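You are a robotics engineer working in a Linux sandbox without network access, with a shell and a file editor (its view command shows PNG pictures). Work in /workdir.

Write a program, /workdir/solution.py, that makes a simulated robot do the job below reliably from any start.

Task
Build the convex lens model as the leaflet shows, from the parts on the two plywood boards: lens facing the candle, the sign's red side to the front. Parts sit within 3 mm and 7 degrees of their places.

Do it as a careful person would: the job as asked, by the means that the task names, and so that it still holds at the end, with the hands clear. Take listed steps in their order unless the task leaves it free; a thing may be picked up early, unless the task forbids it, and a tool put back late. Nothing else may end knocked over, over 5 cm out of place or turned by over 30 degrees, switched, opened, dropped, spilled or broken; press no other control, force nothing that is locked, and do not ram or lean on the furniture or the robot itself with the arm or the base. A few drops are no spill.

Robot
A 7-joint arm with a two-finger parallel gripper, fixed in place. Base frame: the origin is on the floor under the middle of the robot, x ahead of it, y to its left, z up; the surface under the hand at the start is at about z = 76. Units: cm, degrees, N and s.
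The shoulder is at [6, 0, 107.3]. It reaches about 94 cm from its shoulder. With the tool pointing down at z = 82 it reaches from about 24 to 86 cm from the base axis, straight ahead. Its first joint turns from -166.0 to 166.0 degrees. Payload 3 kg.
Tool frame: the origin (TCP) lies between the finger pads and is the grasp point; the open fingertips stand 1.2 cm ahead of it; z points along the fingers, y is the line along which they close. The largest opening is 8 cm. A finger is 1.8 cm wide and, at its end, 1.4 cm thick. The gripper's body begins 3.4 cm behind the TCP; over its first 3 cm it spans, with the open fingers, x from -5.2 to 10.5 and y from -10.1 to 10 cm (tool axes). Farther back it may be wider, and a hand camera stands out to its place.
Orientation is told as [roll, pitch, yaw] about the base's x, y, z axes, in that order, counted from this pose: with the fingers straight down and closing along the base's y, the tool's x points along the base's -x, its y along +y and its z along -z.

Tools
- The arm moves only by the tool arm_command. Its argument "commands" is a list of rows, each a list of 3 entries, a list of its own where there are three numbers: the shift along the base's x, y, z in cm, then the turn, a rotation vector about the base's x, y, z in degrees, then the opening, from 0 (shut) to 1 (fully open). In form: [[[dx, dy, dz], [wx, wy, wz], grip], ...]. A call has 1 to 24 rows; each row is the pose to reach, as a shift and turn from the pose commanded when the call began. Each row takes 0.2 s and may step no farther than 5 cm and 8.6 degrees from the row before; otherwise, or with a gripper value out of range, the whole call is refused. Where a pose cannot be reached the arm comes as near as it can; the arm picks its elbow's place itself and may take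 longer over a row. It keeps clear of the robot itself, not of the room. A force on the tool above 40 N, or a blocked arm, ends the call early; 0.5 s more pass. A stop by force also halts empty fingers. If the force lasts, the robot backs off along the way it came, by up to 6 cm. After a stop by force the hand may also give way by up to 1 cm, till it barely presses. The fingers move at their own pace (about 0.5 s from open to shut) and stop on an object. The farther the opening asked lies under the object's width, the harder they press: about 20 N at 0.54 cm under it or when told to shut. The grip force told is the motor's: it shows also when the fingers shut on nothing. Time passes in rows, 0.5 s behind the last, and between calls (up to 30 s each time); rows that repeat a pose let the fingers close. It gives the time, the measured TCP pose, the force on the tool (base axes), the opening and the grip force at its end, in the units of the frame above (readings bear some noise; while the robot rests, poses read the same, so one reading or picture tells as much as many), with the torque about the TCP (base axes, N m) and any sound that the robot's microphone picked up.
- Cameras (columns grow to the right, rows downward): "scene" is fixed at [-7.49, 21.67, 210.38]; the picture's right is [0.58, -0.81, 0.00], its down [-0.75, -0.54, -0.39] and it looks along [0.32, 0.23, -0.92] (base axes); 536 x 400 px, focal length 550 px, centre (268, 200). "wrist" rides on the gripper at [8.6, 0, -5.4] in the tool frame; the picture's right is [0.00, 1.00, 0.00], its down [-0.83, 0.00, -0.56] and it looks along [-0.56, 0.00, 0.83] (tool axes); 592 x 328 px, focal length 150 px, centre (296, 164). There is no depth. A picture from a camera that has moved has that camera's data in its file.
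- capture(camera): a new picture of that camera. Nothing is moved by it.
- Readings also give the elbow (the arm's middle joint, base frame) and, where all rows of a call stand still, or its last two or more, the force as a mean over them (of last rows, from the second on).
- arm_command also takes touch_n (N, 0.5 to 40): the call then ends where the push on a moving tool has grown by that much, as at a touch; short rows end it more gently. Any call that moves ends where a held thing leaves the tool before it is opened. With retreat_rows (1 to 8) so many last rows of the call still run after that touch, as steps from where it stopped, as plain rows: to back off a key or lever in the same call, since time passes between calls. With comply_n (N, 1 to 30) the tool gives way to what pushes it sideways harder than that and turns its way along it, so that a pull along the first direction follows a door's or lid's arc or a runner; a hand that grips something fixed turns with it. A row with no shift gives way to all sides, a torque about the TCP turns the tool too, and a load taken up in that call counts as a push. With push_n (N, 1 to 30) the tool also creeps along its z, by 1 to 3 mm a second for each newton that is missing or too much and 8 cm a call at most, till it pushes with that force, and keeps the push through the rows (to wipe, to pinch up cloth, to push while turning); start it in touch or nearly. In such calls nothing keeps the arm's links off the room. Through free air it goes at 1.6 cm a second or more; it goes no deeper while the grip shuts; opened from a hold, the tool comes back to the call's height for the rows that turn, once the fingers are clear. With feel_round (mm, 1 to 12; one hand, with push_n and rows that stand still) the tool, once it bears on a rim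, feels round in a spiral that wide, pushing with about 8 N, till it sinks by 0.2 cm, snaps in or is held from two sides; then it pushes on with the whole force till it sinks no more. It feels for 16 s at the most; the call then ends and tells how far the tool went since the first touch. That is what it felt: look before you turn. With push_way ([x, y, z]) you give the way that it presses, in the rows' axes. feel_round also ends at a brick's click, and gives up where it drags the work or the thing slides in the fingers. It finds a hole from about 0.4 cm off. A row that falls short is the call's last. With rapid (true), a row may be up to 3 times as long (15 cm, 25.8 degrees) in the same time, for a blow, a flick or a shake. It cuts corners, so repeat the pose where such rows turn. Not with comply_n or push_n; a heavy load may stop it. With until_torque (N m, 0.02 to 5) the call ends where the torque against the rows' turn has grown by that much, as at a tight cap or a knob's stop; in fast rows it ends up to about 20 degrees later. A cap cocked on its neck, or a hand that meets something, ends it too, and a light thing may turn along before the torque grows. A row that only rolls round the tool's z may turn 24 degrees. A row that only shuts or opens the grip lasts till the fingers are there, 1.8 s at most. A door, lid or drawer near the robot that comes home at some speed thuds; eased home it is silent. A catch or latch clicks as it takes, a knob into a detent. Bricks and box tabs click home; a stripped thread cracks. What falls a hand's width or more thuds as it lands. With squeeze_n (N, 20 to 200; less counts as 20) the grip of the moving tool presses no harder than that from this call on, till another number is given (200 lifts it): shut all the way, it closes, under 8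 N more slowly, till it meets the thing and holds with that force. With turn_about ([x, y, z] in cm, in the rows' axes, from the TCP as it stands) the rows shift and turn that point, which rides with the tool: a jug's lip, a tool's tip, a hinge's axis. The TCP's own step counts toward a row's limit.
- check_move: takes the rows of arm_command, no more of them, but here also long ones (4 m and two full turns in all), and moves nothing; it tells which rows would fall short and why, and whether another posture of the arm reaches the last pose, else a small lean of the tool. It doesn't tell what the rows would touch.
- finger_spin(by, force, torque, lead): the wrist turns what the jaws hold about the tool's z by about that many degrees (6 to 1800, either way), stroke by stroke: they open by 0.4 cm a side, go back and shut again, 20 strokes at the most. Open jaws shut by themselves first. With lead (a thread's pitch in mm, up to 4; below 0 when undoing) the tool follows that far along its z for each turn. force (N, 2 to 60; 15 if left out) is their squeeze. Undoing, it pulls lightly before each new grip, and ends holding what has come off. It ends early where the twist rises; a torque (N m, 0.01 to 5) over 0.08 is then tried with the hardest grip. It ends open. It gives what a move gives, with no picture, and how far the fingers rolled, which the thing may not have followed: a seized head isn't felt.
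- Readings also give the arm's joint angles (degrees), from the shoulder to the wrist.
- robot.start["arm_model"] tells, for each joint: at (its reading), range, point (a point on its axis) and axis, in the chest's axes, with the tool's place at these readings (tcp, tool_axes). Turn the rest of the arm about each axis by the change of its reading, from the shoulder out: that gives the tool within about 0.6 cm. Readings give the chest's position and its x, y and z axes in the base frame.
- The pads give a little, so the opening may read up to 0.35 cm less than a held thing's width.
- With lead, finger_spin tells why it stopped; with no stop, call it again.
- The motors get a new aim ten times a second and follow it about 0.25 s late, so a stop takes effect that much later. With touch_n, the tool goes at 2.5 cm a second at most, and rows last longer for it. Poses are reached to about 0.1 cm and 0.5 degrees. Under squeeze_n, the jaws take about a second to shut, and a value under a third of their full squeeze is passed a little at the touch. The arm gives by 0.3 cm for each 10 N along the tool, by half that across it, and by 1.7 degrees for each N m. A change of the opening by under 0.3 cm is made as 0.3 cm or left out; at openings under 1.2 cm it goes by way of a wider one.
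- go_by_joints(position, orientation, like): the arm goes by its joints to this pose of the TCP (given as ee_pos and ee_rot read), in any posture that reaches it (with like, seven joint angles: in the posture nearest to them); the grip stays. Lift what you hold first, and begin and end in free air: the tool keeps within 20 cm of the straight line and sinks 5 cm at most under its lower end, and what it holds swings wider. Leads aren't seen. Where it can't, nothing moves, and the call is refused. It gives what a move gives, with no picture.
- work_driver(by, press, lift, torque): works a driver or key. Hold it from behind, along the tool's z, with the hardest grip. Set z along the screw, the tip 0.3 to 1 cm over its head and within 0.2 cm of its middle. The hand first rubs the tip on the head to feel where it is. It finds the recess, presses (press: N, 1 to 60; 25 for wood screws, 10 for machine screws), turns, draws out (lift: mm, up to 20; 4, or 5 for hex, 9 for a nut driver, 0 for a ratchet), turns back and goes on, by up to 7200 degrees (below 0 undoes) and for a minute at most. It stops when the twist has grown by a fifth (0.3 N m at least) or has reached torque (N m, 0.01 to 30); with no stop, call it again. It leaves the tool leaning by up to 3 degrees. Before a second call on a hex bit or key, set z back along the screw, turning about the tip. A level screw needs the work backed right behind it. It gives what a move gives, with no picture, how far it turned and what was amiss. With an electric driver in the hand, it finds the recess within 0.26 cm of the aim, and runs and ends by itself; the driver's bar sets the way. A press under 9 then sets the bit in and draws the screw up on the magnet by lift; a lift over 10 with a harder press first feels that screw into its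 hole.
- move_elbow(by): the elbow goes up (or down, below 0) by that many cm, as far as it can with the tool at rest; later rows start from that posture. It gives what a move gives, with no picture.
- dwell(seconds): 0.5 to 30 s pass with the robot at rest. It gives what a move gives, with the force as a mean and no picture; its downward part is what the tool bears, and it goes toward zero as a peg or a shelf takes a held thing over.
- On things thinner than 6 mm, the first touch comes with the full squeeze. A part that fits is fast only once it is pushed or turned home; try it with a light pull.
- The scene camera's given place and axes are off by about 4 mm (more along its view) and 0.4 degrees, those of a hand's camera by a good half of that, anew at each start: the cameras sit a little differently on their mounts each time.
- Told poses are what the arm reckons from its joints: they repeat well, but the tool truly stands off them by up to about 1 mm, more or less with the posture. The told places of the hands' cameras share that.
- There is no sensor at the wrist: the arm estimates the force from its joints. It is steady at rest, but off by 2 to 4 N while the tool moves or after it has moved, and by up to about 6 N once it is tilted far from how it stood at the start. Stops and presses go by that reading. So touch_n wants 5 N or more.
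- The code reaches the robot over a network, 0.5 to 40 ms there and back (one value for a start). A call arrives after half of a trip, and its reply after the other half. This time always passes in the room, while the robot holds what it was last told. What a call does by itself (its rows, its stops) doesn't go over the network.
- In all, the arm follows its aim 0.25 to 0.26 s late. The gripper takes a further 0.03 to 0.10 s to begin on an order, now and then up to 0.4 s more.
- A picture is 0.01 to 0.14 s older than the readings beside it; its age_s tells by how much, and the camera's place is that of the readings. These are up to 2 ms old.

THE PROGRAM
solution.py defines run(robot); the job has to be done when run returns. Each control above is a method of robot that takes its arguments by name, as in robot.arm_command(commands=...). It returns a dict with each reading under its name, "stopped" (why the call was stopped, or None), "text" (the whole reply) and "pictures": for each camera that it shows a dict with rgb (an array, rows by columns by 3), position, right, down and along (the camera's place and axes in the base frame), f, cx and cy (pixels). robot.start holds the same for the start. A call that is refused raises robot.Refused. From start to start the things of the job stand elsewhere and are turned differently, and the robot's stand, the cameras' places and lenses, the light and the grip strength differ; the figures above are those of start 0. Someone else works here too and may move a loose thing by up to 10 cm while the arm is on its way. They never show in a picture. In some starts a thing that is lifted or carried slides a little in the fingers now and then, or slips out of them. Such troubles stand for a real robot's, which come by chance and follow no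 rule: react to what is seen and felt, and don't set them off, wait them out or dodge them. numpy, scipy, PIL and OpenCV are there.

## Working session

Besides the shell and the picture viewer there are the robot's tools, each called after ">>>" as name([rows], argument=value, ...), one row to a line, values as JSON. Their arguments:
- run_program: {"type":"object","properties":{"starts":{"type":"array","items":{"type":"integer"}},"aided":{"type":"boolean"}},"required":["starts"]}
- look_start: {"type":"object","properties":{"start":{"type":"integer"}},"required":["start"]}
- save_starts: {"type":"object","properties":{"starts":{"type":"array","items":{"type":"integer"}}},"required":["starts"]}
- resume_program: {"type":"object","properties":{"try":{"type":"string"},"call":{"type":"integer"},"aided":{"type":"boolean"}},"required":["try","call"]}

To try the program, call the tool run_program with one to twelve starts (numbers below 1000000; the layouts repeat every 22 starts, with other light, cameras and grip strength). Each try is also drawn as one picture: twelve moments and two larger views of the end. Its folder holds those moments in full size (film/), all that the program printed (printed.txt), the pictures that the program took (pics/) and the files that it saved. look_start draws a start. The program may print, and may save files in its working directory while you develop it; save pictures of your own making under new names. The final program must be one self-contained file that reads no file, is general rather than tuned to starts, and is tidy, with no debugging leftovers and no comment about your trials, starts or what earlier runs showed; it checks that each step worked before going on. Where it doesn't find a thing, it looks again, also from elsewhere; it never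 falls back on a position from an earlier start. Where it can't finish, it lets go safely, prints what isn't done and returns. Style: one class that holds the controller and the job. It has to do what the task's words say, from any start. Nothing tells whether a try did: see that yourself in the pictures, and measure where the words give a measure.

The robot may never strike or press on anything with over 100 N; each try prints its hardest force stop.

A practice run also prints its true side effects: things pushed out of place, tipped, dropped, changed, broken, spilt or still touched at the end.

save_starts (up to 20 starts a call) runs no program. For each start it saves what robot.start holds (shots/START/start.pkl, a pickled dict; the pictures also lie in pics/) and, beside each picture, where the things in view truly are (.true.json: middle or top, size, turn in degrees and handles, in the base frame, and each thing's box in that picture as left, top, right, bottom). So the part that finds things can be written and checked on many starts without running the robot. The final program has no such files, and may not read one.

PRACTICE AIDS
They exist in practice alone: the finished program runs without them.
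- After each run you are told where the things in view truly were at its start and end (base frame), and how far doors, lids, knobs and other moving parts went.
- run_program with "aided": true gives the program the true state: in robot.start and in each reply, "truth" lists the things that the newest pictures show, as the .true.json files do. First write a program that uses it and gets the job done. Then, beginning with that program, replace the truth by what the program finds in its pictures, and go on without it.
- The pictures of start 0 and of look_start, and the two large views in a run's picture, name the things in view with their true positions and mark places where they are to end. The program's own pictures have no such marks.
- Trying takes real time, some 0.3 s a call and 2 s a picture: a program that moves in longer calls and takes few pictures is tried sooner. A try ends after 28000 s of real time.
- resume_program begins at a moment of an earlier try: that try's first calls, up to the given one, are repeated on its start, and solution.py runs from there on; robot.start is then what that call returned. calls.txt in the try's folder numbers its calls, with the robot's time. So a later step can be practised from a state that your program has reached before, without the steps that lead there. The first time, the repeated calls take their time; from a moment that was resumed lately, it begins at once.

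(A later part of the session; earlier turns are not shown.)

```bash
cd /workdir && cat src/h_handle.py src/i_job.py
```

```text
    # ------------------------------------------------------------------ handling parts

    def squared(self, thing, in_hand, pivot):
        """A part's pose in the hand, turned about a point till the part lies flat against the pads."""
        ways = GRIPS[thing.kind].closings @ in_hand[:3, :3].T
        way = ways[ways[:, 1].argmax()]
        return shift(pivot) @ turn(unit(np.cross(way, Y)), angle_between(way, Y)) @ shift(-pivot) @ in_hand

    def pick(self, thing, grip):
        """Takes hold of a part by a grip."""
        self.opening = self.width(thing, grip) + SPARE_OPENING
        self.travel(thing.pose @ grip @ shift(0, 0, -STANDOFF))
        views = [self.look()]
        if self.keep_track(views[0]):
            raise RuntimeError(f"things have moved round the {thing.name}")
        level = (thing.name in LOOSE or thing.seat is None) and self.lean(thing.shape, thing.pose) < 7
        noted, play = thing.pose, LEVEL_PLAY if level else PROPPED_PLAY
        self.measure(thing, views, play)
        tool = thing.pose @ grip
        self.follow(self.line(self.aim, tool @ shift(0, 0, -STANDOFF)))
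        if self.creep(tool):
            self.draw_back()
            raise RuntimeError(f"the fingers didn't get round the {thing.name}")
        thing.pose = noted
        self.measure(thing, views + [self.look()], play)
        self.held, in_hand = thing, invert(self.tool()) @ thing.pose
        self.gripped = self.squared(thing, in_hand, in_hand[:3, 3] * Y)
        self.gripped[1, 3] = 0
        self.in_hand = self.gripped
        width = self.width(thing, invert(self.in_hand))
        self.clench = width - CUP_GIVE if thing.kind == "cup" else 0.0
        self.command(self.aim[None], hold=4, squeeze_n=SQUEEZE)
        self.command(self.aim[None], hold=2)
        if not self.holding() or not .85 * width - .1 < self.reading["width"] < width + .25:
            self.release()
            raise RuntimeError(f"the fingers didn't close on the {thing.name} as they should")
        self.opening, self.felt, thing.seat, thing.done = self.reading["width"], False, None, False

    def holding(self):
        return self.reading["width"] > .1 and self.reading["grasp_force"] > 1

    def release(self):
        """Opens a little and draws the fingers back."""
        thing, self.held = self.held, None
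        thing.pose = self.tool() @ self.in_hand
        self.opening = max(self.reading["width"], self.width(thing, invert(self.in_hand))) + SPARE_OPENING
        self.command(self.aim[None], hold=5)
        self.draw_back()

    def measure_held(self, view):
        """Corrects the pose of the held part in the hand."""
        thing, tool = self.held, self.tool()
        if not self.holding():
            raise RuntimeError(f"the {thing.name} slipped out")
        pose = self.fit(thing.shape.marks, tool @ self.gripped, self.sights(thing, [view]), HELD_PLAY, tool[:3, :3], .3)
        self.in_hand = self.squared(thing, invert(tool) @ pose, carry(invert(tool), [self.foot(thing, pose)])[0])

    def come_down(self, tool):
        """Brings the held part, ever more slowly, to a little above a pose. Tells whether it met something."""
        return self.creep(shift(0, 0, SAG + .4) @ tool) or self.creep(shift(0, 0, .5) @ tool, .2, PRESS)

    def lower(self, tool):
        """Lowers the held part till it bears. Gives how far above the aimed-at pose it stays."""
        way = tool[2, 3] - self.tool()[2, 3] - OVERSHOOT
        self.creep(shift(0, 0, way) @ self.aim, .1, PRESS)
        return self.tool()[2, 3] - tool[2, 3]

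    def ease(self):
        """Takes the arm's push off a part that bears on something."""
        self.command((shift(0, 0, max(self.tool()[2, 3] - self.aim[2, 3], 0)) @ self.aim)[None], hold=1)

    def wedge(self):
        """Turns the held screen a little, till it bears on opposite walls of its two slots and so can't lean."""
        seated, middle = self.aim, (self.aim @ self.in_hand)[:3, 3]
        turned = shift(middle) @ turn(Z, self.random.choice((-WEDGING, WEDGING))) @ shift(-middle) @ seated
        self.creep(shift(0, 0, .2) @ seated, .1)
        self.command(self.line(self.aim, shift(0, 0, .2) @ turned, 1, .5), hold=2)
        self.creep(turned, .1)

    def touch_down(self, thing, pose):
        """Lowers the held part onto a flat spot. Gives by how much it hangs lower in the hand than noted."""
        self.travel(shift(0, 0, HOVER) @ pose @ invert(self.in_hand))
        self.measure_held(self.look())
        tool = self.rest(thing, self.tool() @ self.in_hand) @ invert(self.in_hand)
        self.come_down(tool)
        sag = self.lower(tool)
        self.ease()
        self.gripped = self.in_hand = shift(-sag * self.tool()[2, :3]) @ self.in_hand
        self.felt = True
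        return sag

    def set_down(self, thing, pose):
        self.touch_down(thing, pose)
        self.release()

    def lift(self, thing):
        if self.creep(shift(0, 0, HOVER) @ self.aim, .3, 15):
            raise RuntimeError(f"the {thing.name} didn't come up")

    def leave(self, thing, seat):
        """Lets go of a part that is down in its seat."""
        self.ease()
        if seat is TARGETS["screen"]:
            self.wedge()
        self.release()
        thing.seat = seat

    def straighten(self, thing, seat):
        """Sets the held part upright and to the middle of its seat, without drawing it out."""
        tools = self.goal(thing, seat) @ thing.shape.twins @ invert(self.in_hand)
        tool = tools[np.linalg.norm(turn_between(self.aim, tools), axis=1).argmin()]
        self.creep(shift(0, 0, .2) @ self.aim, .1)
        self.settle(shift(0, 0, .2) @ tool)
        self.lower(tool)
        self.leave(thing, seat)

    def insert(self, thing, seat):
        """Sets the held part into a seat. Where it bears on the rim, it is tried again a little aside."""
        def tool(height):
            return shift(0, 0, height) @ self.parting(thing, seat) @ twin @ invert(self.in_hand)

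        def sight():
            view = self.look()
            self.measure_held(view)
            if not self.measure(support, [view], SUPPORT_PLAY) and self.keep_track(view):
                raise RuntimeError(f"things have moved round the {support.name}")
            for holder in holders:
                if not self.measure(holder, [view], HOLDER_PLAY) and self.refuted(holder, view):
                    holder.done = False
                    raise RuntimeError(f"the {holder.name} has left its place")

        support, holders, twins = self.things[seat.support], self.holders(thing, seat), thing.shape.twins
        tools = self.parting(thing, seat) @ twins @ invert(self.in_hand)
        costs = self.effort(thing, self.parting(thing, seat) @ twins, invert(self.in_hand))
        twin = twins[(np.minimum(costs, 50) + np.minimum(self.posture(tools).strain, 50)
                      + angle_between(tools[:, :3, 2], -Z) / 1000).argmin()]
        self.travel(tool(HOVER))
        sight()
        if self.come_down(tool(seat.depth)):
            raise RuntimeError(f"the {thing.name} has slid in the fingers")
        across = unit(self.aim[:3, 1] * (1, 1, 0))
        # A part that has slid down seems to bear on the rim when it is in; nudging it then would upset loose holders.
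        for nudge in NUDGES[:6 if self.felt else 2] if holders else NUDGES:
            sight()
            self.settle(shift(nudge @ np.array([np.cross(across, Z), across])) @ tool(seat.depth + .2))
            left = self.lower(tool(0))
            if left < (.45 * seat.depth if self.felt else seat.depth - .25):
                self.leave(thing, seat)
                return
            self.creep(shift(0, 0, .5) @ self.tool())
            if left > seat.depth + .2:
                break
        self.settle(tool(left + .5))
        raise RuntimeError(f"the {thing.name} doesn't go into its place")

    def recover(self, thing):
        """After a mishap: finds a part that slipped out, or feels how one hangs that is still held and puts it down."""
        self.command(self.aim[None], hold=3)
        if not self.holding():
            self.held, self.opening, thing.pose = None, 2.0, self.rest(thing, self.tool() @ self.in_hand)
            self.scout(thing, thing.pose[:3, 3])
            return
        self.lift(thing)
        thing.pose = self.tool() @ self.in_hand
        station = self.parking(thing, invert(self.in_hand), self.waystations(thing))
        if station is None:
            raise RuntimeError(f"there is no room to put the {thing.name} down")
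        if thing.name in LOOSE:
            self.set_down(thing, station)
            return
        felt, holders = self.felt, self.holders(thing, self.destination)
        slid = self.touch_down(thing, station) > .2
        self.lift(thing)
        if (felt and not slid) or not all(holder.done for holder in holders):
            for holder in holders:
                holder.done = False
            seats = SPARE_SEATS[thing.name]
            poses = np.array([self.parting(thing, seat) for seat in seats])[:, None] @ thing.shape.twins
            self.destination = seats[self.effort(thing, poses, invert(self.in_hand)).min(1).argmin()]
        self.insert(thing, self.destination)

    # ------------------------------------------------------------------ the job

    def misplacement(self, thing):
        """How far a part is noted to be from its place on the base, in cm and degrees."""
        errors = invert(self.base.pose @ TARGETS[thing.name].place) @ thing.pose @ thing.shape.twins
        angles = (angle_between(errors[:, :3, 2], Z) if len(errors) > 4
                  else np.linalg.norm(turn_between(np.eye(4), errors), axis=-1))
        return np.linalg.norm(errors[0, :3, 3]), angles.min()

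    def sits_well(self, thing, limit=WELL_SEATED, degrees=5.7):
        """Whether a part is noted to be in its place. The more often it was tried, the less is asked."""
        if thing.seat is not TARGETS[thing.name]:
            return False
        distance, angle = self.misplacement(thing)
        return distance < min(limit + .01 * thing.failures, .28) and angle < min(degrees + .3 * thing.failures, 6.8)

    def bring(self, thing, seat):
        """Takes a part one grip nearer to a seat, or moves aside what is in its way."""
        moved, way = thing, self.plan(thing, seat)
        if way is None:
            moved = self.hindrance(thing, seat)
            self.find(moved)
            way = self.plan(moved, TARGETS[moved.name], np.stack([thing.pose, self.goal(thing, seat)])[:, :3, 3])
        if way is None:
            raise RuntimeError(f"the {moved.name} is in the way")
        self.checked, self.destination = False, way.seat
        sunk = moved.seat is way.seat is TARGETS["screen"] and moved.pose[2, 3] < way.pose[2, 3] + .15
        self.pick(moved, way.grip)
        if sunk:
            self.straighten(moved, way.seat)
            return
        self.lift(moved)
        self.measure_held(self.look())
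        if way.seat is None:
            self.set_down(moved, way.pose)
        else:
            self.insert(moved, way.seat)

    def advance(self, thing):
        """Finds a part and, unless it sits well in its place, does the next thing that gets it there."""
        target = TARGETS[thing.name]
        rider = next((self.things[name] for name in HOLDERS if thing.name in HOLDERS[name]), None)
        ridden = rider is not None and rider.seat is TARGETS[rider.name]
        self.find(thing)
        bare_cup = thing.kind == "cup" and not ridden
        thing.done = self.sits_well(thing, WELL_CENTRED, 2.5) if bare_cup else self.sits_well(thing)
        if thing.done:
            return
        thing.failures += thing.seat is target
        for holder in self.holders(thing, thing.seat):
            if not self.sits_well(holder, WELL_CENTRED + .04):
                holder.done = False
                return
        if ridden and self.find_seated(rider):
            self.bring(rider, STORED[rider.name])
        else:
            self.bring(thing, target)

    def check_model(self):
        """Looks the whole model over, and marks the parts that need a closer look."""
        facing, views = self.facing(), []
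        for x, side in ((-10, (.5, -.6, 1)), (-10, (.5, .6, 1)), (6, (-.3, .6, 1)), (6, (0, -.7, 1))):
            views.append(self.look_at(carry(facing, [(x, 0, 3)])[0], 17, facing[:3, :3] @ side))
        self.measure(self.base, views, SUPPORT_PLAY)
        for thing in (self.things[name] for name in PARTS):
            thing.done = self.measure(thing, views) and self.sits_well(thing, WELL_SEATED + .04)
        self.checked = True

    def assemble(self):
        """Works on the first part of the leaflet that isn't in its place, till all are and a last check agrees."""
        for _ in range(MOST_STEPS):
            thing = next((self.things[name] for name in PARTS if not self.things[name].done), None)
            if thing is None and self.checked:
                return
            if thing is None:
                self.attempt(self.check_model)
            elif thing.failures > MOST_FAILURES:
                raise RuntimeError(f"the {thing.name} couldn't be set in its place")
            elif not (self.attempt(self.recover, self.held) if self.held else self.attempt(self.advance, thing)):
                thing.failures += 1

    def let_go(self):
        """Leaves the hand empty and well above the work."""
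        if self.held:
            self.attempt(self.recover, self.held)
        if self.held:
            self.creep(shift(0, 0, self.table - self.aim[2, 3]) @ self.aim, .3, PRESS)
            self.release()
        if self.base.pose is not None:
            self.overview(0, -18)

    @staticmethod
    def attempt(step, *arguments):
        """Carries out a step and tells whether it went through. What went wrong is printed."""
        try:
            step(*arguments)
        except Exception as trouble:
            print(f"Trouble: {trouble}")
            return False
        return True

    def build(self):
        if any(self.attempt(self.survey) for _ in range(3)):
            self.attempt(self.assemble)
        self.attempt(self.let_go)
        missing = [name for name in PARTS if not self.things[name].done]
        print("Not in place: " + ", ".join(missing) if missing else "The model is built.")


def run(robot):
    LensModelBuilder(robot).build()
```

```bash
cd /workdir && cat src/b_const.py src/b_x.py src/c_arm.py src/d_look.py; cat t34.py
```

```text
# The hand, in the tool's frame, and the wrist
DOWN = turn(Y, 180)
MAX_OPENING, FINGERTIP = 8.0, 1.2
HAND_LENGTH, WRIST_OFFSET, FOREARM_CRANK = 20.7, 8.8, 12.1
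FINGER_MARGIN, BODY_MARGIN = .1, .25
FINGERS = np.array([box((-half, half), (side * near, side * far), zs) for side in (-1, 1) for half, near, far, zs in
                    [(.9, 0, 1.45, (-.6, 1.2)), (1.0, .6, 2.1, (-1.5, -.6)), (1.05, 1.0, 2.65, (-3.4, -1.5))]])
HAND = np.array([box((-2.2, 2.2), (-10.2, 10.2), (-5.2, -3.4)), box((-3.1, 3.1), (-10.4, 10.4), (-10.3, -5.2)),
                 box((-5.2, -2.5), (-1.9, 1.9), (-10, -4.7)), box((3, 8.2), (-1, 1), (-10, -6.6)),
                 box((-1.3, 1.3), (-1.4, 1.4), (-1.3, 1.3), shift(8.9, 0, -6.35) @ turn(Y, -34)),
                 box((-8.8, 4.6), (-4.6, 4.6), (-16, -10.3))])
WRIST = np.array([box((-4.8, 13.3), (-5.5, 5.5), (-7.5, 5.5))])
FOREARM = np.array([box((-28, 5.2), (-12, 12), (-5.5, 5.5))])
HEADROOM = 10.0
STANDOFF = 4.0
SPARE_OPENING = 1.2


# How far a pose may be corrected from pictures: shifts along x, y and z, then turns about them
MOUNT_PLAY = np.array([.25, .25, .45, .3, .3, .3])
RESTING_PLAY = np.array([2, 2, .08, .15, .15, 20])
LEANING_PLAY = np.array([2, 2, .4, 15, 15, 20])
SUPPORT_PLAY = np.array([.3, .3, .08, .15, .15, .6])
LEVEL_PLAY = np.array([.15, .15, .04, .15, .15, 2])
PROPPED_PLAY = np.array([.15, .15, .04, 1.5, 1.5, 1.5])
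SLOT_PLAY = np.array([.25, .25, .01, 2, 2, 2.5])
POCKET_PLAY = np.array([.25, .25, .01, .1, .1, 2.5])
HOLDER_PLAY = np.array([.12, .12, .01, .1, .1, 2])
HELD_PLAY = np.array([.04, .15, .03, 1, .4, 1.5])
EDGE_TRUST = .15
# The share of a thing's marks that the pictures must bear out
SURE, FAINT = .3, .22
LEAST_SEEN = {"lens": .1, "screen": .1, "leaflet": .17}
LEAST_SEEN_SEATED = {"block": .2, "sign": .45}
OVERVIEW_HEIGHT = 33.5

# Planning: the cost of a further grip, and by how many slants a part may be set down askew
REGRIP = 2.0
TIPPING = {"block": 2, "cap": 3}
# For rough grips: heights along a part's axis, and where the TCP may stand from there in the tool's axes
SQUAT = ([0], shift([-.5, 0, .5], 0, [[-.7], [-1.2], [-1.6]]))
ROUGH_GRIPS = {"block": SQUAT, "cap": SQUAT, "cup": ([1.8, 3.5, 5.2, 7], shift(0, 0, [0, -.7]))}
ELBOW_ROOM = 14
LEAST_CAMERA_HEIGHT = 3.5

# Handling: forces in N. The paper cup is held at an opening a little under its width.
SQUEEZE, PRESS = 20, 8
CUP_WIDTH, CUP_TAPER, CUP_GIVE = 7.01, .23, .45
# A carried part may slide down in the fingers by SAG, so it is brought no nearer to its place than HOVER at speed.
SAG, HOVER, OVERSHOOT = 1.8, 4.5, .2
WEDGING = 2.3
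# Where a part is tried round its place: along the pads, then along the line on which they close
NUDGES = [(0, 0), (0, 0), (.08, 0), (-.08, 0), (0, .06), (0, -.06), (.16, 0), (-.16, 0), (0, .12), (0, -.12)]
WELL_SEATED, WELL_CENTRED = .2, .14
MOST_FAILURES, MOST_STEPS = 12, 120


class LensModelBuilder:
    """The controller and the job."""

    def __init__(self, robot):
        self.robot = robot
        self.reading = robot.start
        self.aim = self.tool()
        self.opening = self.clench = MAX_OPENING
        joints = np.array(robot.start["arm_model"]["point"]) + robot.start["chest position"]
        self.shoulder = joints[1]
        self.upper_arm = np.linalg.norm(joints[3] - joints[1])
        self.forearm = np.linalg.norm(joints[4] - joints[3])
        self.mount = invert(self.tool()) @ self.camera_pose(robot.start["pictures"]["wrist"])
        self.mount_error = np.eye(4)
        self.table = 76.0
        self.headroom = HEADROOM
        self.things = {}
        for name in FIXTURES + PARTS:
            kind = name if name in SHAPES else "block"
            self.things[name] = SimpleNamespace(name=name, kind=kind, shape=SHAPES[kind], pose=None,
                                                seat=None, done=False, failures=0)
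        self.base = self.things["base"]
        self.held = None
        self.in_hand = self.gripped = self.destination = None
        self.felt = self.checked = False
        self.random = np.random.default_rng(0)

    # ------------------------------------------------------------------ the arm and the room it moves in

    def tool(self):
        axes = Rotation.from_euler("xyz", self.reading["ee_rot"], degrees=True).as_matrix()
        return frame(axes, self.reading["ee_pos"]) @ DOWN

    def wrist(self, places, pointing):
        """With the elbow up: the wrist's place, the forearm's axis and the way from the wrist to the last joint."""
        last = places - HAND_LENGTH * pointing
        axis = unit((last - self.shoulder) * (1, 1, 0)) + .3 * Z
        for _ in range(8):
            offset = unit(axis - dot(axis, pointing)[..., None] * pointing)
            arm = last - WRIST_OFFSET * offset - self.shoulder
            reach = np.linalg.norm(arm, axis=-1)
            corner = (reach ** 2 + self.forearm ** 2 - self.upper_arm ** 2) / (2 * reach * self.forearm)
            pitch = np.arcsin(arm[..., 2] / reach) - np.arccos(np.clip(corner, -1, 1)) - np.radians(FOREARM_CRANK)
            axis = unit(arm * (1, 1, 0)) * np.cos(pitch)[..., None] + np.sin(pitch)[..., None] * Z
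        return arm + self.shoulder, axis, offset

    def posture(self, poses):
        """How the arm stands at these tool poses, and the strain of it: infinite where it shouldn't go."""
        pointing = poses[..., :3, 2]
        place, axis, offset = self.wrist(poses[..., :3, 3], pointing)
        reach = np.linalg.norm(place - self.shoulder, axis=-1)
        bend = angle_between(axis, pointing)
        twist = np.degrees(np.arctan2(dot(offset, poses[..., :3, 1]), -dot(offset, poses[..., :3, 0])))
        twist = (twist + 225) % 360 - 225
        hinge = np.cross(pointing, offset)
        roll = angle_between(hinge, np.cross(axis, Z))
        strain = (np.maximum(reach - 68.5, 0) / 2.5 + 30 * np.maximum(reach - 71.2, 0) + np.maximum(22 - bend, 0) / 12
                  + np.maximum(np.abs(twist + 45) - 120, 0) / 30 + np.maximum(roll - 60, 0) / 40)
        fine = (reach < 71.6) & (reach > 28) & (bend > 9) & (np.abs(twist + 45) < 148) & (roll < 100)
        return SimpleNamespace(strain=np.where(fine, strain, np.inf), twist=twist,
                               link=frame(np.stack([offset, hinge, pointing], -1), place),
                               forearm=frame(np.stack([axis, hinge, np.cross(axis, hinge)], -1), place))

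    @staticmethod
    def hand_boxes(opening):
        """The fingers' boxes, then the hand's, in the tool's frame."""
        boxes = np.tile(np.concatenate([FINGERS, HAND]), np.shape(opening) + (1, 1, 1))
        boxes[..., :len(FINGERS), 1, 3] += np.sign(FINGERS[:, 1, 3]) * np.asarray(opening)[..., None] / 2
        return boxes

    def obstacles(self, without=()):
        """Boxes round all that is known to stand on the table, and the table."""
        boxes = [box((-200, 200), (-200, 200), (self.table - 20, self.table + self.headroom))[None]]
        for thing in self.things.values():
            if thing.pose is not None and thing is not self.held and all(thing is not t for t in without):
                boxes.append(carry_boxes(thing.pose, thing.shape.boxes))
        return np.concatenate(boxes)

    def clearance(self, poses, opening, obstacles, limit=2.0):
        """The least gap between the obstacles and the fingers, hand and wrist, less each one's margin."""
        arm = self.posture(poses)
        hand = self.hand_boxes(opening)
        boxes = np.concatenate([carry_boxes(poses, hand), carry_boxes(arm.link, WRIST),
                                carry_boxes(arm.forearm, FOREARM)], -3)
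        margins = np.where(np.arange(boxes.shape[-3]) < len(FINGERS), FINGER_MARGIN, BODY_MARGIN)
        return np.minimum((box_gaps(boxes, obstacles, limit + BODY_MARGIN) - margins).min(-1), limit)

    @staticmethod
    def line(a, b, step=1.0, degrees=4.0):
        """Poses from a (left out) to b, the TCP going straight."""
        way, vector = b[:3, 3] - a[:3, 3], turn_between(a, b)
        count = int(max(np.linalg.norm(way) / step, np.linalg.norm(vector) / degrees)) + 1
        s = np.arange(1, count + 1) / count
        return frame(turn(vector, s)[:, :3, :3] @ a[:3, :3], a[:3, 3] + s[:, None] * way)

    def sweep(self, a, b):
        """Poses from a (left out) to b, going round the shoulder, with the last joint turning evenly."""
        ends = np.stack([a, b])
        arms = ends[:, :3, 3] - self.shoulder
        bearings = np.degrees(np.arctan2(arms[:, 1], arms[:, 0]))
        local = turn(Z, -bearings) @ shift(-self.shoulder) @ ends
        twists = self.posture(ends).twist
        count = int(max(np.linalg.norm(arms[1] - arms[0]) / 1.2, np.ptp(twists) / 3.5, np.ptp(bearings) / 2,
                        angle_between(a[:3, 2], b[:3, 2]) / 3.5)) + 1
        s = np.arange(1, count + 1) / count
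        mixed = (shift(self.shoulder) @ turn(Z, np.interp(s, (0, 1), bearings))
                 @ (local[0] + s[:, None, None] * (local[1] - local[0])))
        places, pointing = mixed[:, :3, 3], unit(mixed[:, :3, 2])
        offset = self.wrist(places, pointing)[2]
        axes = np.stack([-offset, np.cross(offset, pointing), pointing], -1)
        return frame(axes, places) @ turn(Z, np.interp(s, (0, 1), twists))

    def route(self, start, goal):
        """A clear way between two tool poses: direct, else over the top, drawn in toward the robot if need be."""
        obstacles = self.obstacles()

        def room(poses):
            gaps = self.clearance(poses, self.opening, obstacles)
            if self.held is not None:
                load = carry_boxes(shift(0, 0, [[0], [-SAG]]) @ poses @ self.in_hand, self.held.shape.boxes)
                gaps = np.minimum(gaps, box_gaps(load, obstacles, 2.0).min((0, -1)))
            return gaps

        def raised(pose, height, inward, upright):
            back = unit((self.shoulder - pose[:3, 3]) * (1, 1, 0))
            lean = np.cross(pose[:3, 2], -Z)
            axes = turn(unit(lean), upright * angle_between(pose[:3, 2], -Z)) @ pose
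            return frame(axes[:3, :3], pose[:3, 3] + inward * back + max(height - pose[2, 3], 0) * Z)

        ends = np.stack([start, goal])
        at_ends, best = room(ends), (-np.inf, None)
        top = ends[:, 2, 3].max()
        heights = [top, top + 3] + [h for h in self.table + np.array([13, 18, 24, 32]) if h > top + 4]
        for way in [None] + sorted(product(heights, (0, 4, 9, 18), (0, 1)), key=lambda w: w[0] + w[1] + 6 * w[2]):
            if way is None:
                path = self.sweep(start, goal)
            else:
                a, b = raised(start, *way), raised(goal, *way)
                path = np.concatenate([self.line(start, a), self.sweep(a, b), self.line(b, goal)])
            gone = (np.linalg.norm(path[:, None, :3, 3] - ends[:, :3, 3], axis=-1)
                    + .15 * np.linalg.norm([turn_between(end, path) for end in ends], axis=-1).T)
            if np.isinf(self.posture(path).strain[gone[:, 0] > 4]).any():
                continue
            spare = (room(path) - np.minimum((at_ends - .1 + .15 * gone).min(1), 1.2)).min()
            if spare >= 0:
                return path
            best = max(best, (spare, path), key=lambda b: b[0])
        return best[1] if best[0] > -.5 else None

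    def command(self, path, hold=0, **options):
        """Sends poses to the arm, in as many calls as it takes. Tells why it stopped early, if it did."""
        path = np.concatenate([path] + [path[-1:]] * hold)
        grip = float(min((self.clench if self.held else self.opening) / MAX_OPENING, 1))
        for first in range(0, len(path), 24):
            poses = path[first:first + 24]
            rows = [[way.tolist(), vector.tolist(), grip]
                    for way, vector in zip(poses[:, :3, 3] - self.aim[:3, 3], turn_between(self.aim, poses))]
            self.reading = self.robot.arm_command(commands=rows, **options)
            trouble = self.reading["stopped"] or ("out of reach" if "out of reach" in self.reading["text"] else None)
            self.aim = self.tool() if trouble else poses[-1]
            if trouble:
                return trouble
        return None

    def follow(self, path):
        """Moves through free air along a finely sampled path."""
        rows, last = [], self.aim
        for here, beyond in zip(path, path[1:]):
            if (np.linalg.norm(beyond[:3, 3] - last[:3, 3]) > 3.5 or np.linalg.norm(turn_between(last, beyond)) > 8
                    or angle_between(here[:3, 3] - last[:3, 3], beyond[:3, 3] - here[:3, 3]) > 30):
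                rows.extend(self.line(last, here, 4.5, 8.3))
                last = here
        rows.extend(self.line(last, path[-1], 4.5, 8.3))
        trouble = self.command(np.array(rows), hold=3)
        if trouble:
            raise RuntimeError(f"the arm stopped on its way: {trouble}")
        # The arm's own aim isn't told; the readings scatter round it.
        now = self.tool()
        self.aim = frame((turn(turn_between(self.aim, now), .2) @ self.aim)[:3, :3],
                         .8 * self.aim[:3, 3] + .2 * now[:3, 3])

    def travel(self, goal):
        path = self.route(self.aim, goal)
        if path is None:
            raise RuntimeError("no clear way was found")
        self.follow(path)
        if abs(self.reading["joint angles"][2]) > 22:
            self.reading = self.robot.move_elbow(by=12)

    def creep(self, goal, step=.4, force=10):
        """Moves straight and slowly. Tells why it stopped early, if it did."""
        return self.command(self.line(self.aim, goal, step, 2), hold=2, touch_n=force)

    def settle(self, goal):
        """Creeps to a pose and corrects what the arm falls short of it."""
        aim = goal
        for _ in range(3):
            if self.creep(aim):
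                return
            miss = goal[:3, 3] - self.tool()[:3, 3]
            if np.linalg.norm(miss[:2]) < .035:
                return
            aim = shift(.8 * miss) @ aim

    def draw_back(self):
        self.creep(self.aim @ shift(0, 0, -STANDOFF))

    @staticmethod
    def camera_pose(shot):
        return frame(np.stack([shot["right"], shot["down"], shot["along"]], -1), shot["position"])

    # ------------------------------------------------------------------ looking

    def viewpoint(self, target, distance, wanted=None, avoid=(), subject=None):
        """A clear, reachable tool pose that shows the target, from the wanted side or from none seen before."""
        out = unit((target - self.shoulder) * (1, 1, 0))
        turns = chain(turn(np.cross(out, Z), [0, 15, 30]), turn(Z, np.arange(0, 360, 15.)),
                      turn(Y, [-20, 0, 15, 30]), DOWN)
        spots = np.array(list(product((-.55, 0, .55), (-.55, -.25, 0), (1,))))
        poses = np.repeat(turns, len(spots), 0)
        spots = np.tile(spots, (len(turns), 1))
        sides = -unit((poses[:, :3, :3] @ self.mount[:3, :3] @ spots[..., None])[..., 0])
        poses[:, :3, 3] = target + distance * sides - poses[:, :3, :3] @ self.mount[:3, 3]
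        arm = self.posture(poses)
        cost = (arm.strain + .4 * np.abs(spots[:, 0]) + .4 * np.abs(spots[:, 1] + .25)
                + angle_between(poses[:, :3, 2], -Z) / 60 + np.abs(arm.twist - self.posture(self.aim).twist) / 300)
        if wanted is not None:
            cost += angle_between(sides, wanted) / 15
        else:
            cost += np.abs(angle_between(sides, Z) - 33) / 20
        for side in avoid:
            cost += np.maximum(55 - angle_between(sides, side), 0) / 15
        order = np.argsort(cost)[:min(np.isfinite(cost).sum(), 900)]
        order = order[self.clearance(poses[order], self.opening, self.obstacles()) > 1.0]
        around = target + np.array([(0, 0, 0), (1, 0, 0), (-1, 0, 0), (0, 1, 0), (0, -1, 0)])
        eyes = (target + distance * sides[order])[:, None]
        screened = hidden(eyes, around + 0 * eyes, self.obstacles([subject])[1:], 1.0).mean(-1)
        for i in order[np.argsort(cost[order] + 5 * screened)[:12]]:
            if self.route(self.aim, poses[i]) is not None:
                return poses[i]
        return None

    def view(self, shot):
        return make_view(shot, carry_boxes(self.tool(), self.hand_boxes(self.reading["width"])[:8]))

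    def look(self):
        return self.view(self.robot.capture(camera="wrist")["pictures"]["wrist"])

    def look_at(self, target, distance, wanted=None, earlier=(), subject=None):
        """Takes a picture of a place: from the wanted side, else from another side than the earlier ones."""
        avoid = [view.told[:3, 3] - target for view in earlier]
        for farther in (1, 1.25, 1.6, 2.2):
            pose = self.viewpoint(target, distance * farther, wanted, avoid, subject)
            if pose is not None:
                self.travel(pose)
                break
        return self.look()

    def look_down(self, place, bearing):
        """Takes a picture from high above a place, or as near to that as the arm gets."""
        for share in (1, .85, .7, .55):
            spot = self.shoulder + share * (place - self.shoulder)
            pose = shift(spot[0], spot[1], self.table + OVERVIEW_HEIGHT) @ turn(Z, bearing) @ DOWN
            if np.isfinite(self.posture(pose).strain):
                self.travel(pose)
                break
        return self.look()

from replay import *
import re
# replays each logged locate of a thing with the present code
run,name,t0,t1=sys.argv[1],sys.argv[2],float(sys.argv[3]),float(sys.argv[4])
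b,S=load(run); t=b.things[name]
for l in open(f'runs/{run}/log.txt'):
    m=re.match(rf'(\d+)  locate {name} (\[.*?\]) (\S+) (.*)',l)
    if m and t0<=int(m.group(1))<=t1:
        ids=eval(m.group(2)); V=[at(b,S,i,ids[-1]) for i in ids]; b.held=None; r=float(m.group(3))
        f=b.locate(t,V,t.pose[:3,3],r,FAINT if r>20 else SURE)
        print(m.group(1),ids,r,'was',m.group(4)[:42],'| now',[(pv(x.pose),f'{x.got:.2f}/{x.most:.2f}') for x in f[:1]],flush=True)
```

```bash
cd /workdir && echo '{}' > hooks.json && cp -r src src_v6 && cat replay.py && grep -n "second block\|Trouble" runs/037_start1049/log.txt | sed -n 1,80p | cut -c1-220
```

```text
from devview import *
import glob,sys,time
from dev import ALL,pv,dv
def load(run):
    d=sorted(glob.glob(f'/workdir/runs/{run}*'))[-1]
    S=pickle.load(open(d+'/shots.pkl','rb'))
    start=pickle.load(open('/workdir/shots/0/start.pkl','rb'))
    b=LensModelBuilder(Fake(start))
    return b,S
def at(b,S,i,j=None):
    """state as noted when shot j was taken; view of shot i"""
    s=S[i if j is None else j]
    for n,p in s['poses'].items(): b.things[n].pose=p
    for n,p in s.get('supports',{}).items(): b.things[n].seat=p and (TARGETS if p=='base' else STORED)[n]
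    for n,p in s.get('seats',{}).items(): b.things[n].seat=ALL[p]
    b.gripped=s.get('gripped')
    b.held=s['held'] and b.things[s['held']]; b.in_hand=s['in_hand']; b.mount_error=s['mount']; b.table=s['table']; b.headroom=0
    b.reading=S[i]['reading']; b.aim=b.tool(); b.opening=b.reading['width']
    v=b.view(S[i]['shot']); v.rgb=S[i]['shot']['rgb']; return v
def overlay(b,v,items,box_,s=6):
    x0,y0,x1,y1=box_
    im=cv2.resize(v.rgb[y0:y1,x0:x1,::-1],None,fx=s,fy=s,interpolation=cv2.INTER_CUBIC)
    im=(255*(im/255.)**.6).astype(np.uint8)
    for (t,pose),col in zip(items,[(255,0,255),(0,255,255),(0,255,0),(255,255,0)]):
        depth=b.sights(t,[v])[0][1]; rows=t.shape.marks
        q=in_sight(v,depth,(invert(b.camera(v))@pose)[None],rows[rows[:,KIND]>WHITE])
        for u,w in (q.pixels-(x0,y0))*s: cv2.circle(im,(int(u),int(w)),1,col,-1)
    return im
18:88  locate second block [9, 10] 21 [ 8.88 79.48 79.23] h67.4 t0.0 seat0 ['1.12/2.75', '0.93/2.06']
52:220  locate second block [27] 12 [ 8.89 79.4  79.27] h-111.8 t0.0 seat0 ['0.96/1.26', '0.77/0.92']
54:231  locate second block [27, 28] 2.5 [ 8.87 79.46 79.23] h69.6 t0.0 seat0 ['1.99/2.92', '1.34/2.24']
55:231 PLAN second block [ 8.87 79.46 79.23] h69.6 t0.0 tool tilt 10.0 grip [-0.2  0.   1.3] station None
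56:242  measure second block [29] True 0.89 d[0.5 0.  0.1]mm r[-0.  0. -1.]
57:247  measure second block [29, 30] True 0.85 d[ 0.5 -0.4  0.5]mm r[ 0.   0.  -1.3]
61:258 DROPPED second block [27.38 64.93 86.86] h135.8 t0.2
63:266  locate second block [32, 33] 28 [23.23 68.31 78.72] h175.3 t94.7 seat0 ['1.54/2.59', '1.19/2.69']
64:266 SCOUT second block [23.23 68.31 78.72] h175.3 t94.7 true [([23.2, 68.4, 78.8], -44.0, 65)]
65:281  locate second block [34] 12 [23.32 68.37 78.85] h-131.0 t90.0 seat0 ['0.58/1.30', '0.39/0.74']
67:288  locate second block [34, 35] 2.5 None []
68:288  locate second block [35] 12 [23.38 68.38 79.66] h105.8 t146.7 seat0 ['0.55/1.13', '0.43/1.13']
70:297  locate second block [35, 36] 2.5 [23.12 68.61 78.89] h96.0 t90.0 seat0 ['0.86/2.50', '0.71/2.50']
72:303  locate second block [35, 36, 37] 2.5 None []
73:303  locate second block [37] 12 [23.48 68.2  78.91] h-24.5 t81.2 seat0 ['0.65/1.47', '0.46/1.01']
75:312  locate second block [37, 38] 2.5 None []
76:312  locate second block [38] 12 [23.13 68.58 78.81] h-58.9 t90.0 seat0 ['0.64/0.97', '0.50/0.88']
78:320  locate second block [38, 39] 2.5 None []
79:320  locate second block [39] 12 [23.33 68.2  78.85] h141.4 t75.5 seat0 ['0.93/1.37', '0.47/1.42']
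81:328  locate second block [39, 40] 2.5 None []
82:328  locate second block [40] 12 [23.14 68.61 78.82] h-71.3 t90.0 seat0 ['0.63/0.97', '0.54/1.32']
84:336  locate second block [40, 41] 2.5 None []
85:336  locate second block [41] 12 [23.29 68.35 78.85] h66.3 t90.0 seat0 ['0.59/1.47', '0.42/1.41']
86:336 TROUBLE the second block wasn't made out
87:345  locate second block [42] 12 [23.33 68.3  78.95] h-19.5 t82.1 seat0 ['0.72/1.30', '0.40/1.31']
89:352  locate second block [42, 43] 2.5 None []
90:352  locate second block [43] 12 [23.37 67.74 79.69] h120.8 t110.5 seat0 ['0.41/0.90', '0.40/1.30']
92:362  locate second block [43, 44] 2.5 None []
93:362  locate second block [44] 12 [23.41 68.35 78.89] h-129.3 t87.3 seat0 ['0.54/1.39', '0.39/1.50']
95:372  locate second block [44, 45] 2.5 None []
96:372  locate second block [45] 12 [23.25 67.66 79.93] h135.4 t115.2 seat0 ['0.39/1.12', '0.38/0.82']
98:381  locate second block [45, 46] 2.5 None []
99:381  locate second block [46] 12 [23.1  68.44 78.83] h-146.3 t90.0 seat0 ['0.66/1.20', '0.66/1.08']
101:388  locate second block [46, 47] 2.5 None []
102:388  locate second block [47] 12 [23.55 68.06 79.06] h-142.8 t90.1 seat0 ['0.58/1.41', '0.35/1.00']
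104:397  locate second block [47, 48] 2.5 None []
105:397  locate second block [48] 12 [23.14 68.58 78.83] h154.4 t90.0 seat0 ['0.61/0.96', '0.51/1.08']
107:404  locate second block [48, 49] 2.5 None []
108:404  locate second block [49] 12 [23.25 68.35 78.84] h-157.2 t90.0 seat0 ['0.56/1.49', '0.41/1.42']
109:404 TROUBLE the second block wasn't made out
110:412  locate second block [50] 12 [23.29 68.32 78.96] h-22.8 t81.5 seat0 ['0.87/1.45', '0.44/1.09']
112:418  locate second block [50, 51] 2.5 None []
113:418  locate second block [51] 12 [23.48 67.7  79.53] h110.7 t105.6 seat0 ['0.45/1.21', '0.35/0.83']
115:427  locate second block [51, 52] 2.5 None []
116:427  locate second block [52] 12 [23.39 68.35 78.87] h-133.1 t88.3 seat0 ['0.46/1.41', '0.41/1.49']
118:436  locate second block [52, 53] 2.5 None []
119:436  locate second block [53] 12 [23.33 67.77 79.8 ] h120.7 t116.4 seat0 ['0.53/0.90', '0.34/0.96']
121:445  locate second block [53, 54] 2.5 None []
122:445  locate second block [54] 12 [23.09 68.43 78.81] h-98.1 t90.0 seat0 ['0.63/1.21', '0.61/1.07']
124:453  locate second block [54, 55] 2.5 None []
125:453  locate second block [55] 12 [23.55 67.94 79.21] h-120.7 t85.5 seat0 ['0.46/1.31', '0.45/1.09']
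127:460  locate second block [55, 56] 2.5 [23.6  68.04 79.49] h112.9 t114.5 seat0 ['0.64/2.05', '0.63/1.88']
129:469  locate second block [55, 56, 57] 2.5 [23.26 68.29 78.79] h136.6 t65.8 seat0 ['2.77/3.77', '0.50/3.88']
130:469 PLAN second block [23.26 68.29 78.79] h136.6 t65.8 tool tilt 8.0 grip [-1.   0.   0.5] station [12.37 71.2  78.85] h-0.7 t90.0
131:481  measure second block [58] True 0.90 d[ 0.  -0.1  0.1]mm r[ 0.1 -0.5  0.2]
132:486  measure second block [58, 59] True 0.86 d[ 0.  -0.2  0.4]mm r[0.6 0.7 0.1]
140:513  locate second block [62] 12 [12.36 71.12 78.86] h-70.7 t90.0 seat0 ['0.87/1.16', '0.67/1.37']
142:519  locate second block [62, 63] 2.5 [12.33 71.13 78.82] h-81.0 t90.0 seat0 ['1.57/2.47', '1.03/2.69']
143:519 PLAN second block [12.33 71.13 78.82] h-81.0 t90.0 tool tilt 60.0 grip [-0.6 -0.   1.1] station [32.29 60.65 80.38] h180.0 t20.0
144:532  measure second block [64] True 0.62 d[ 0. -0. -0.]mm r[ 0.  -0.   0.1]
145:537  measure second block [64, 65] True 0.74 d[-0.4 -0.5  0.2]mm r[ 0.  -0.  -0.1]
153:564  locate second block [68] 12 [33.18 60.7  80.13] h-0.1 t0.0 seat0 ['0.98/1.24', '0.78/0.90']
154:571  locate second block [68, 69] 2.5 [33.11 60.66 80.05] h179.6 t0.0 seat0 ['2.25/2.91', '1.59/2.24']
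155:571 PLAN second block [33.11 60.66 80.05] h179.6 t0.0 tool tilt 0.0 grip [-0.  -0.   1.1] station None
156:576  measure second block [70] True 0.78 d[ 0.1 -0.2  0.1]mm r[0.  0.  0.4]
157:581  measure second block [70, 71] True 0.82 d[ 0.4 -0.1  0.3]mm r[0.  0.  0.6]
170:620  measure second block [75, 76] True 0.77 d[-0.5  0.3 -0.3]mm r[0.4 0.1 0.3]
171:620 INSPECT second block True [0.06 0.19] [-0.05  0.04  0.  ]
185:652  measure second block [82] True 0.62 d[-0.2 -0.1  0. ]mm r[ 0.  -0.   0.2]
190:656  measure second block [83] True 0.72 d[0.2 0.2 0. ]mm r[ 0.  -0.   0.3]
196:684  measure second block [84, 85] True 0.66 d[ 0.1 -0.3  0. ]mm r[-0.   0.  -0.5]
334:1110  measure second block [145, 146, 147, 148] True 0.31 d[ 0.4 -0.5 -0. ]mm r[  0.2  -0.6 180. ]
335:1110 INSPECT second block True [0.02 0.26] [-0.01 -0.02 -0.  ]
421:1273  measure second block [172, 173, 174, 175] True 0.32 d[-0.3  0.2  0. ]mm r[-0.1  0.  -0.2]
422:1273 INSPECT second block True [0.04 0.13] [-0.04 -0.    0.  ]
```

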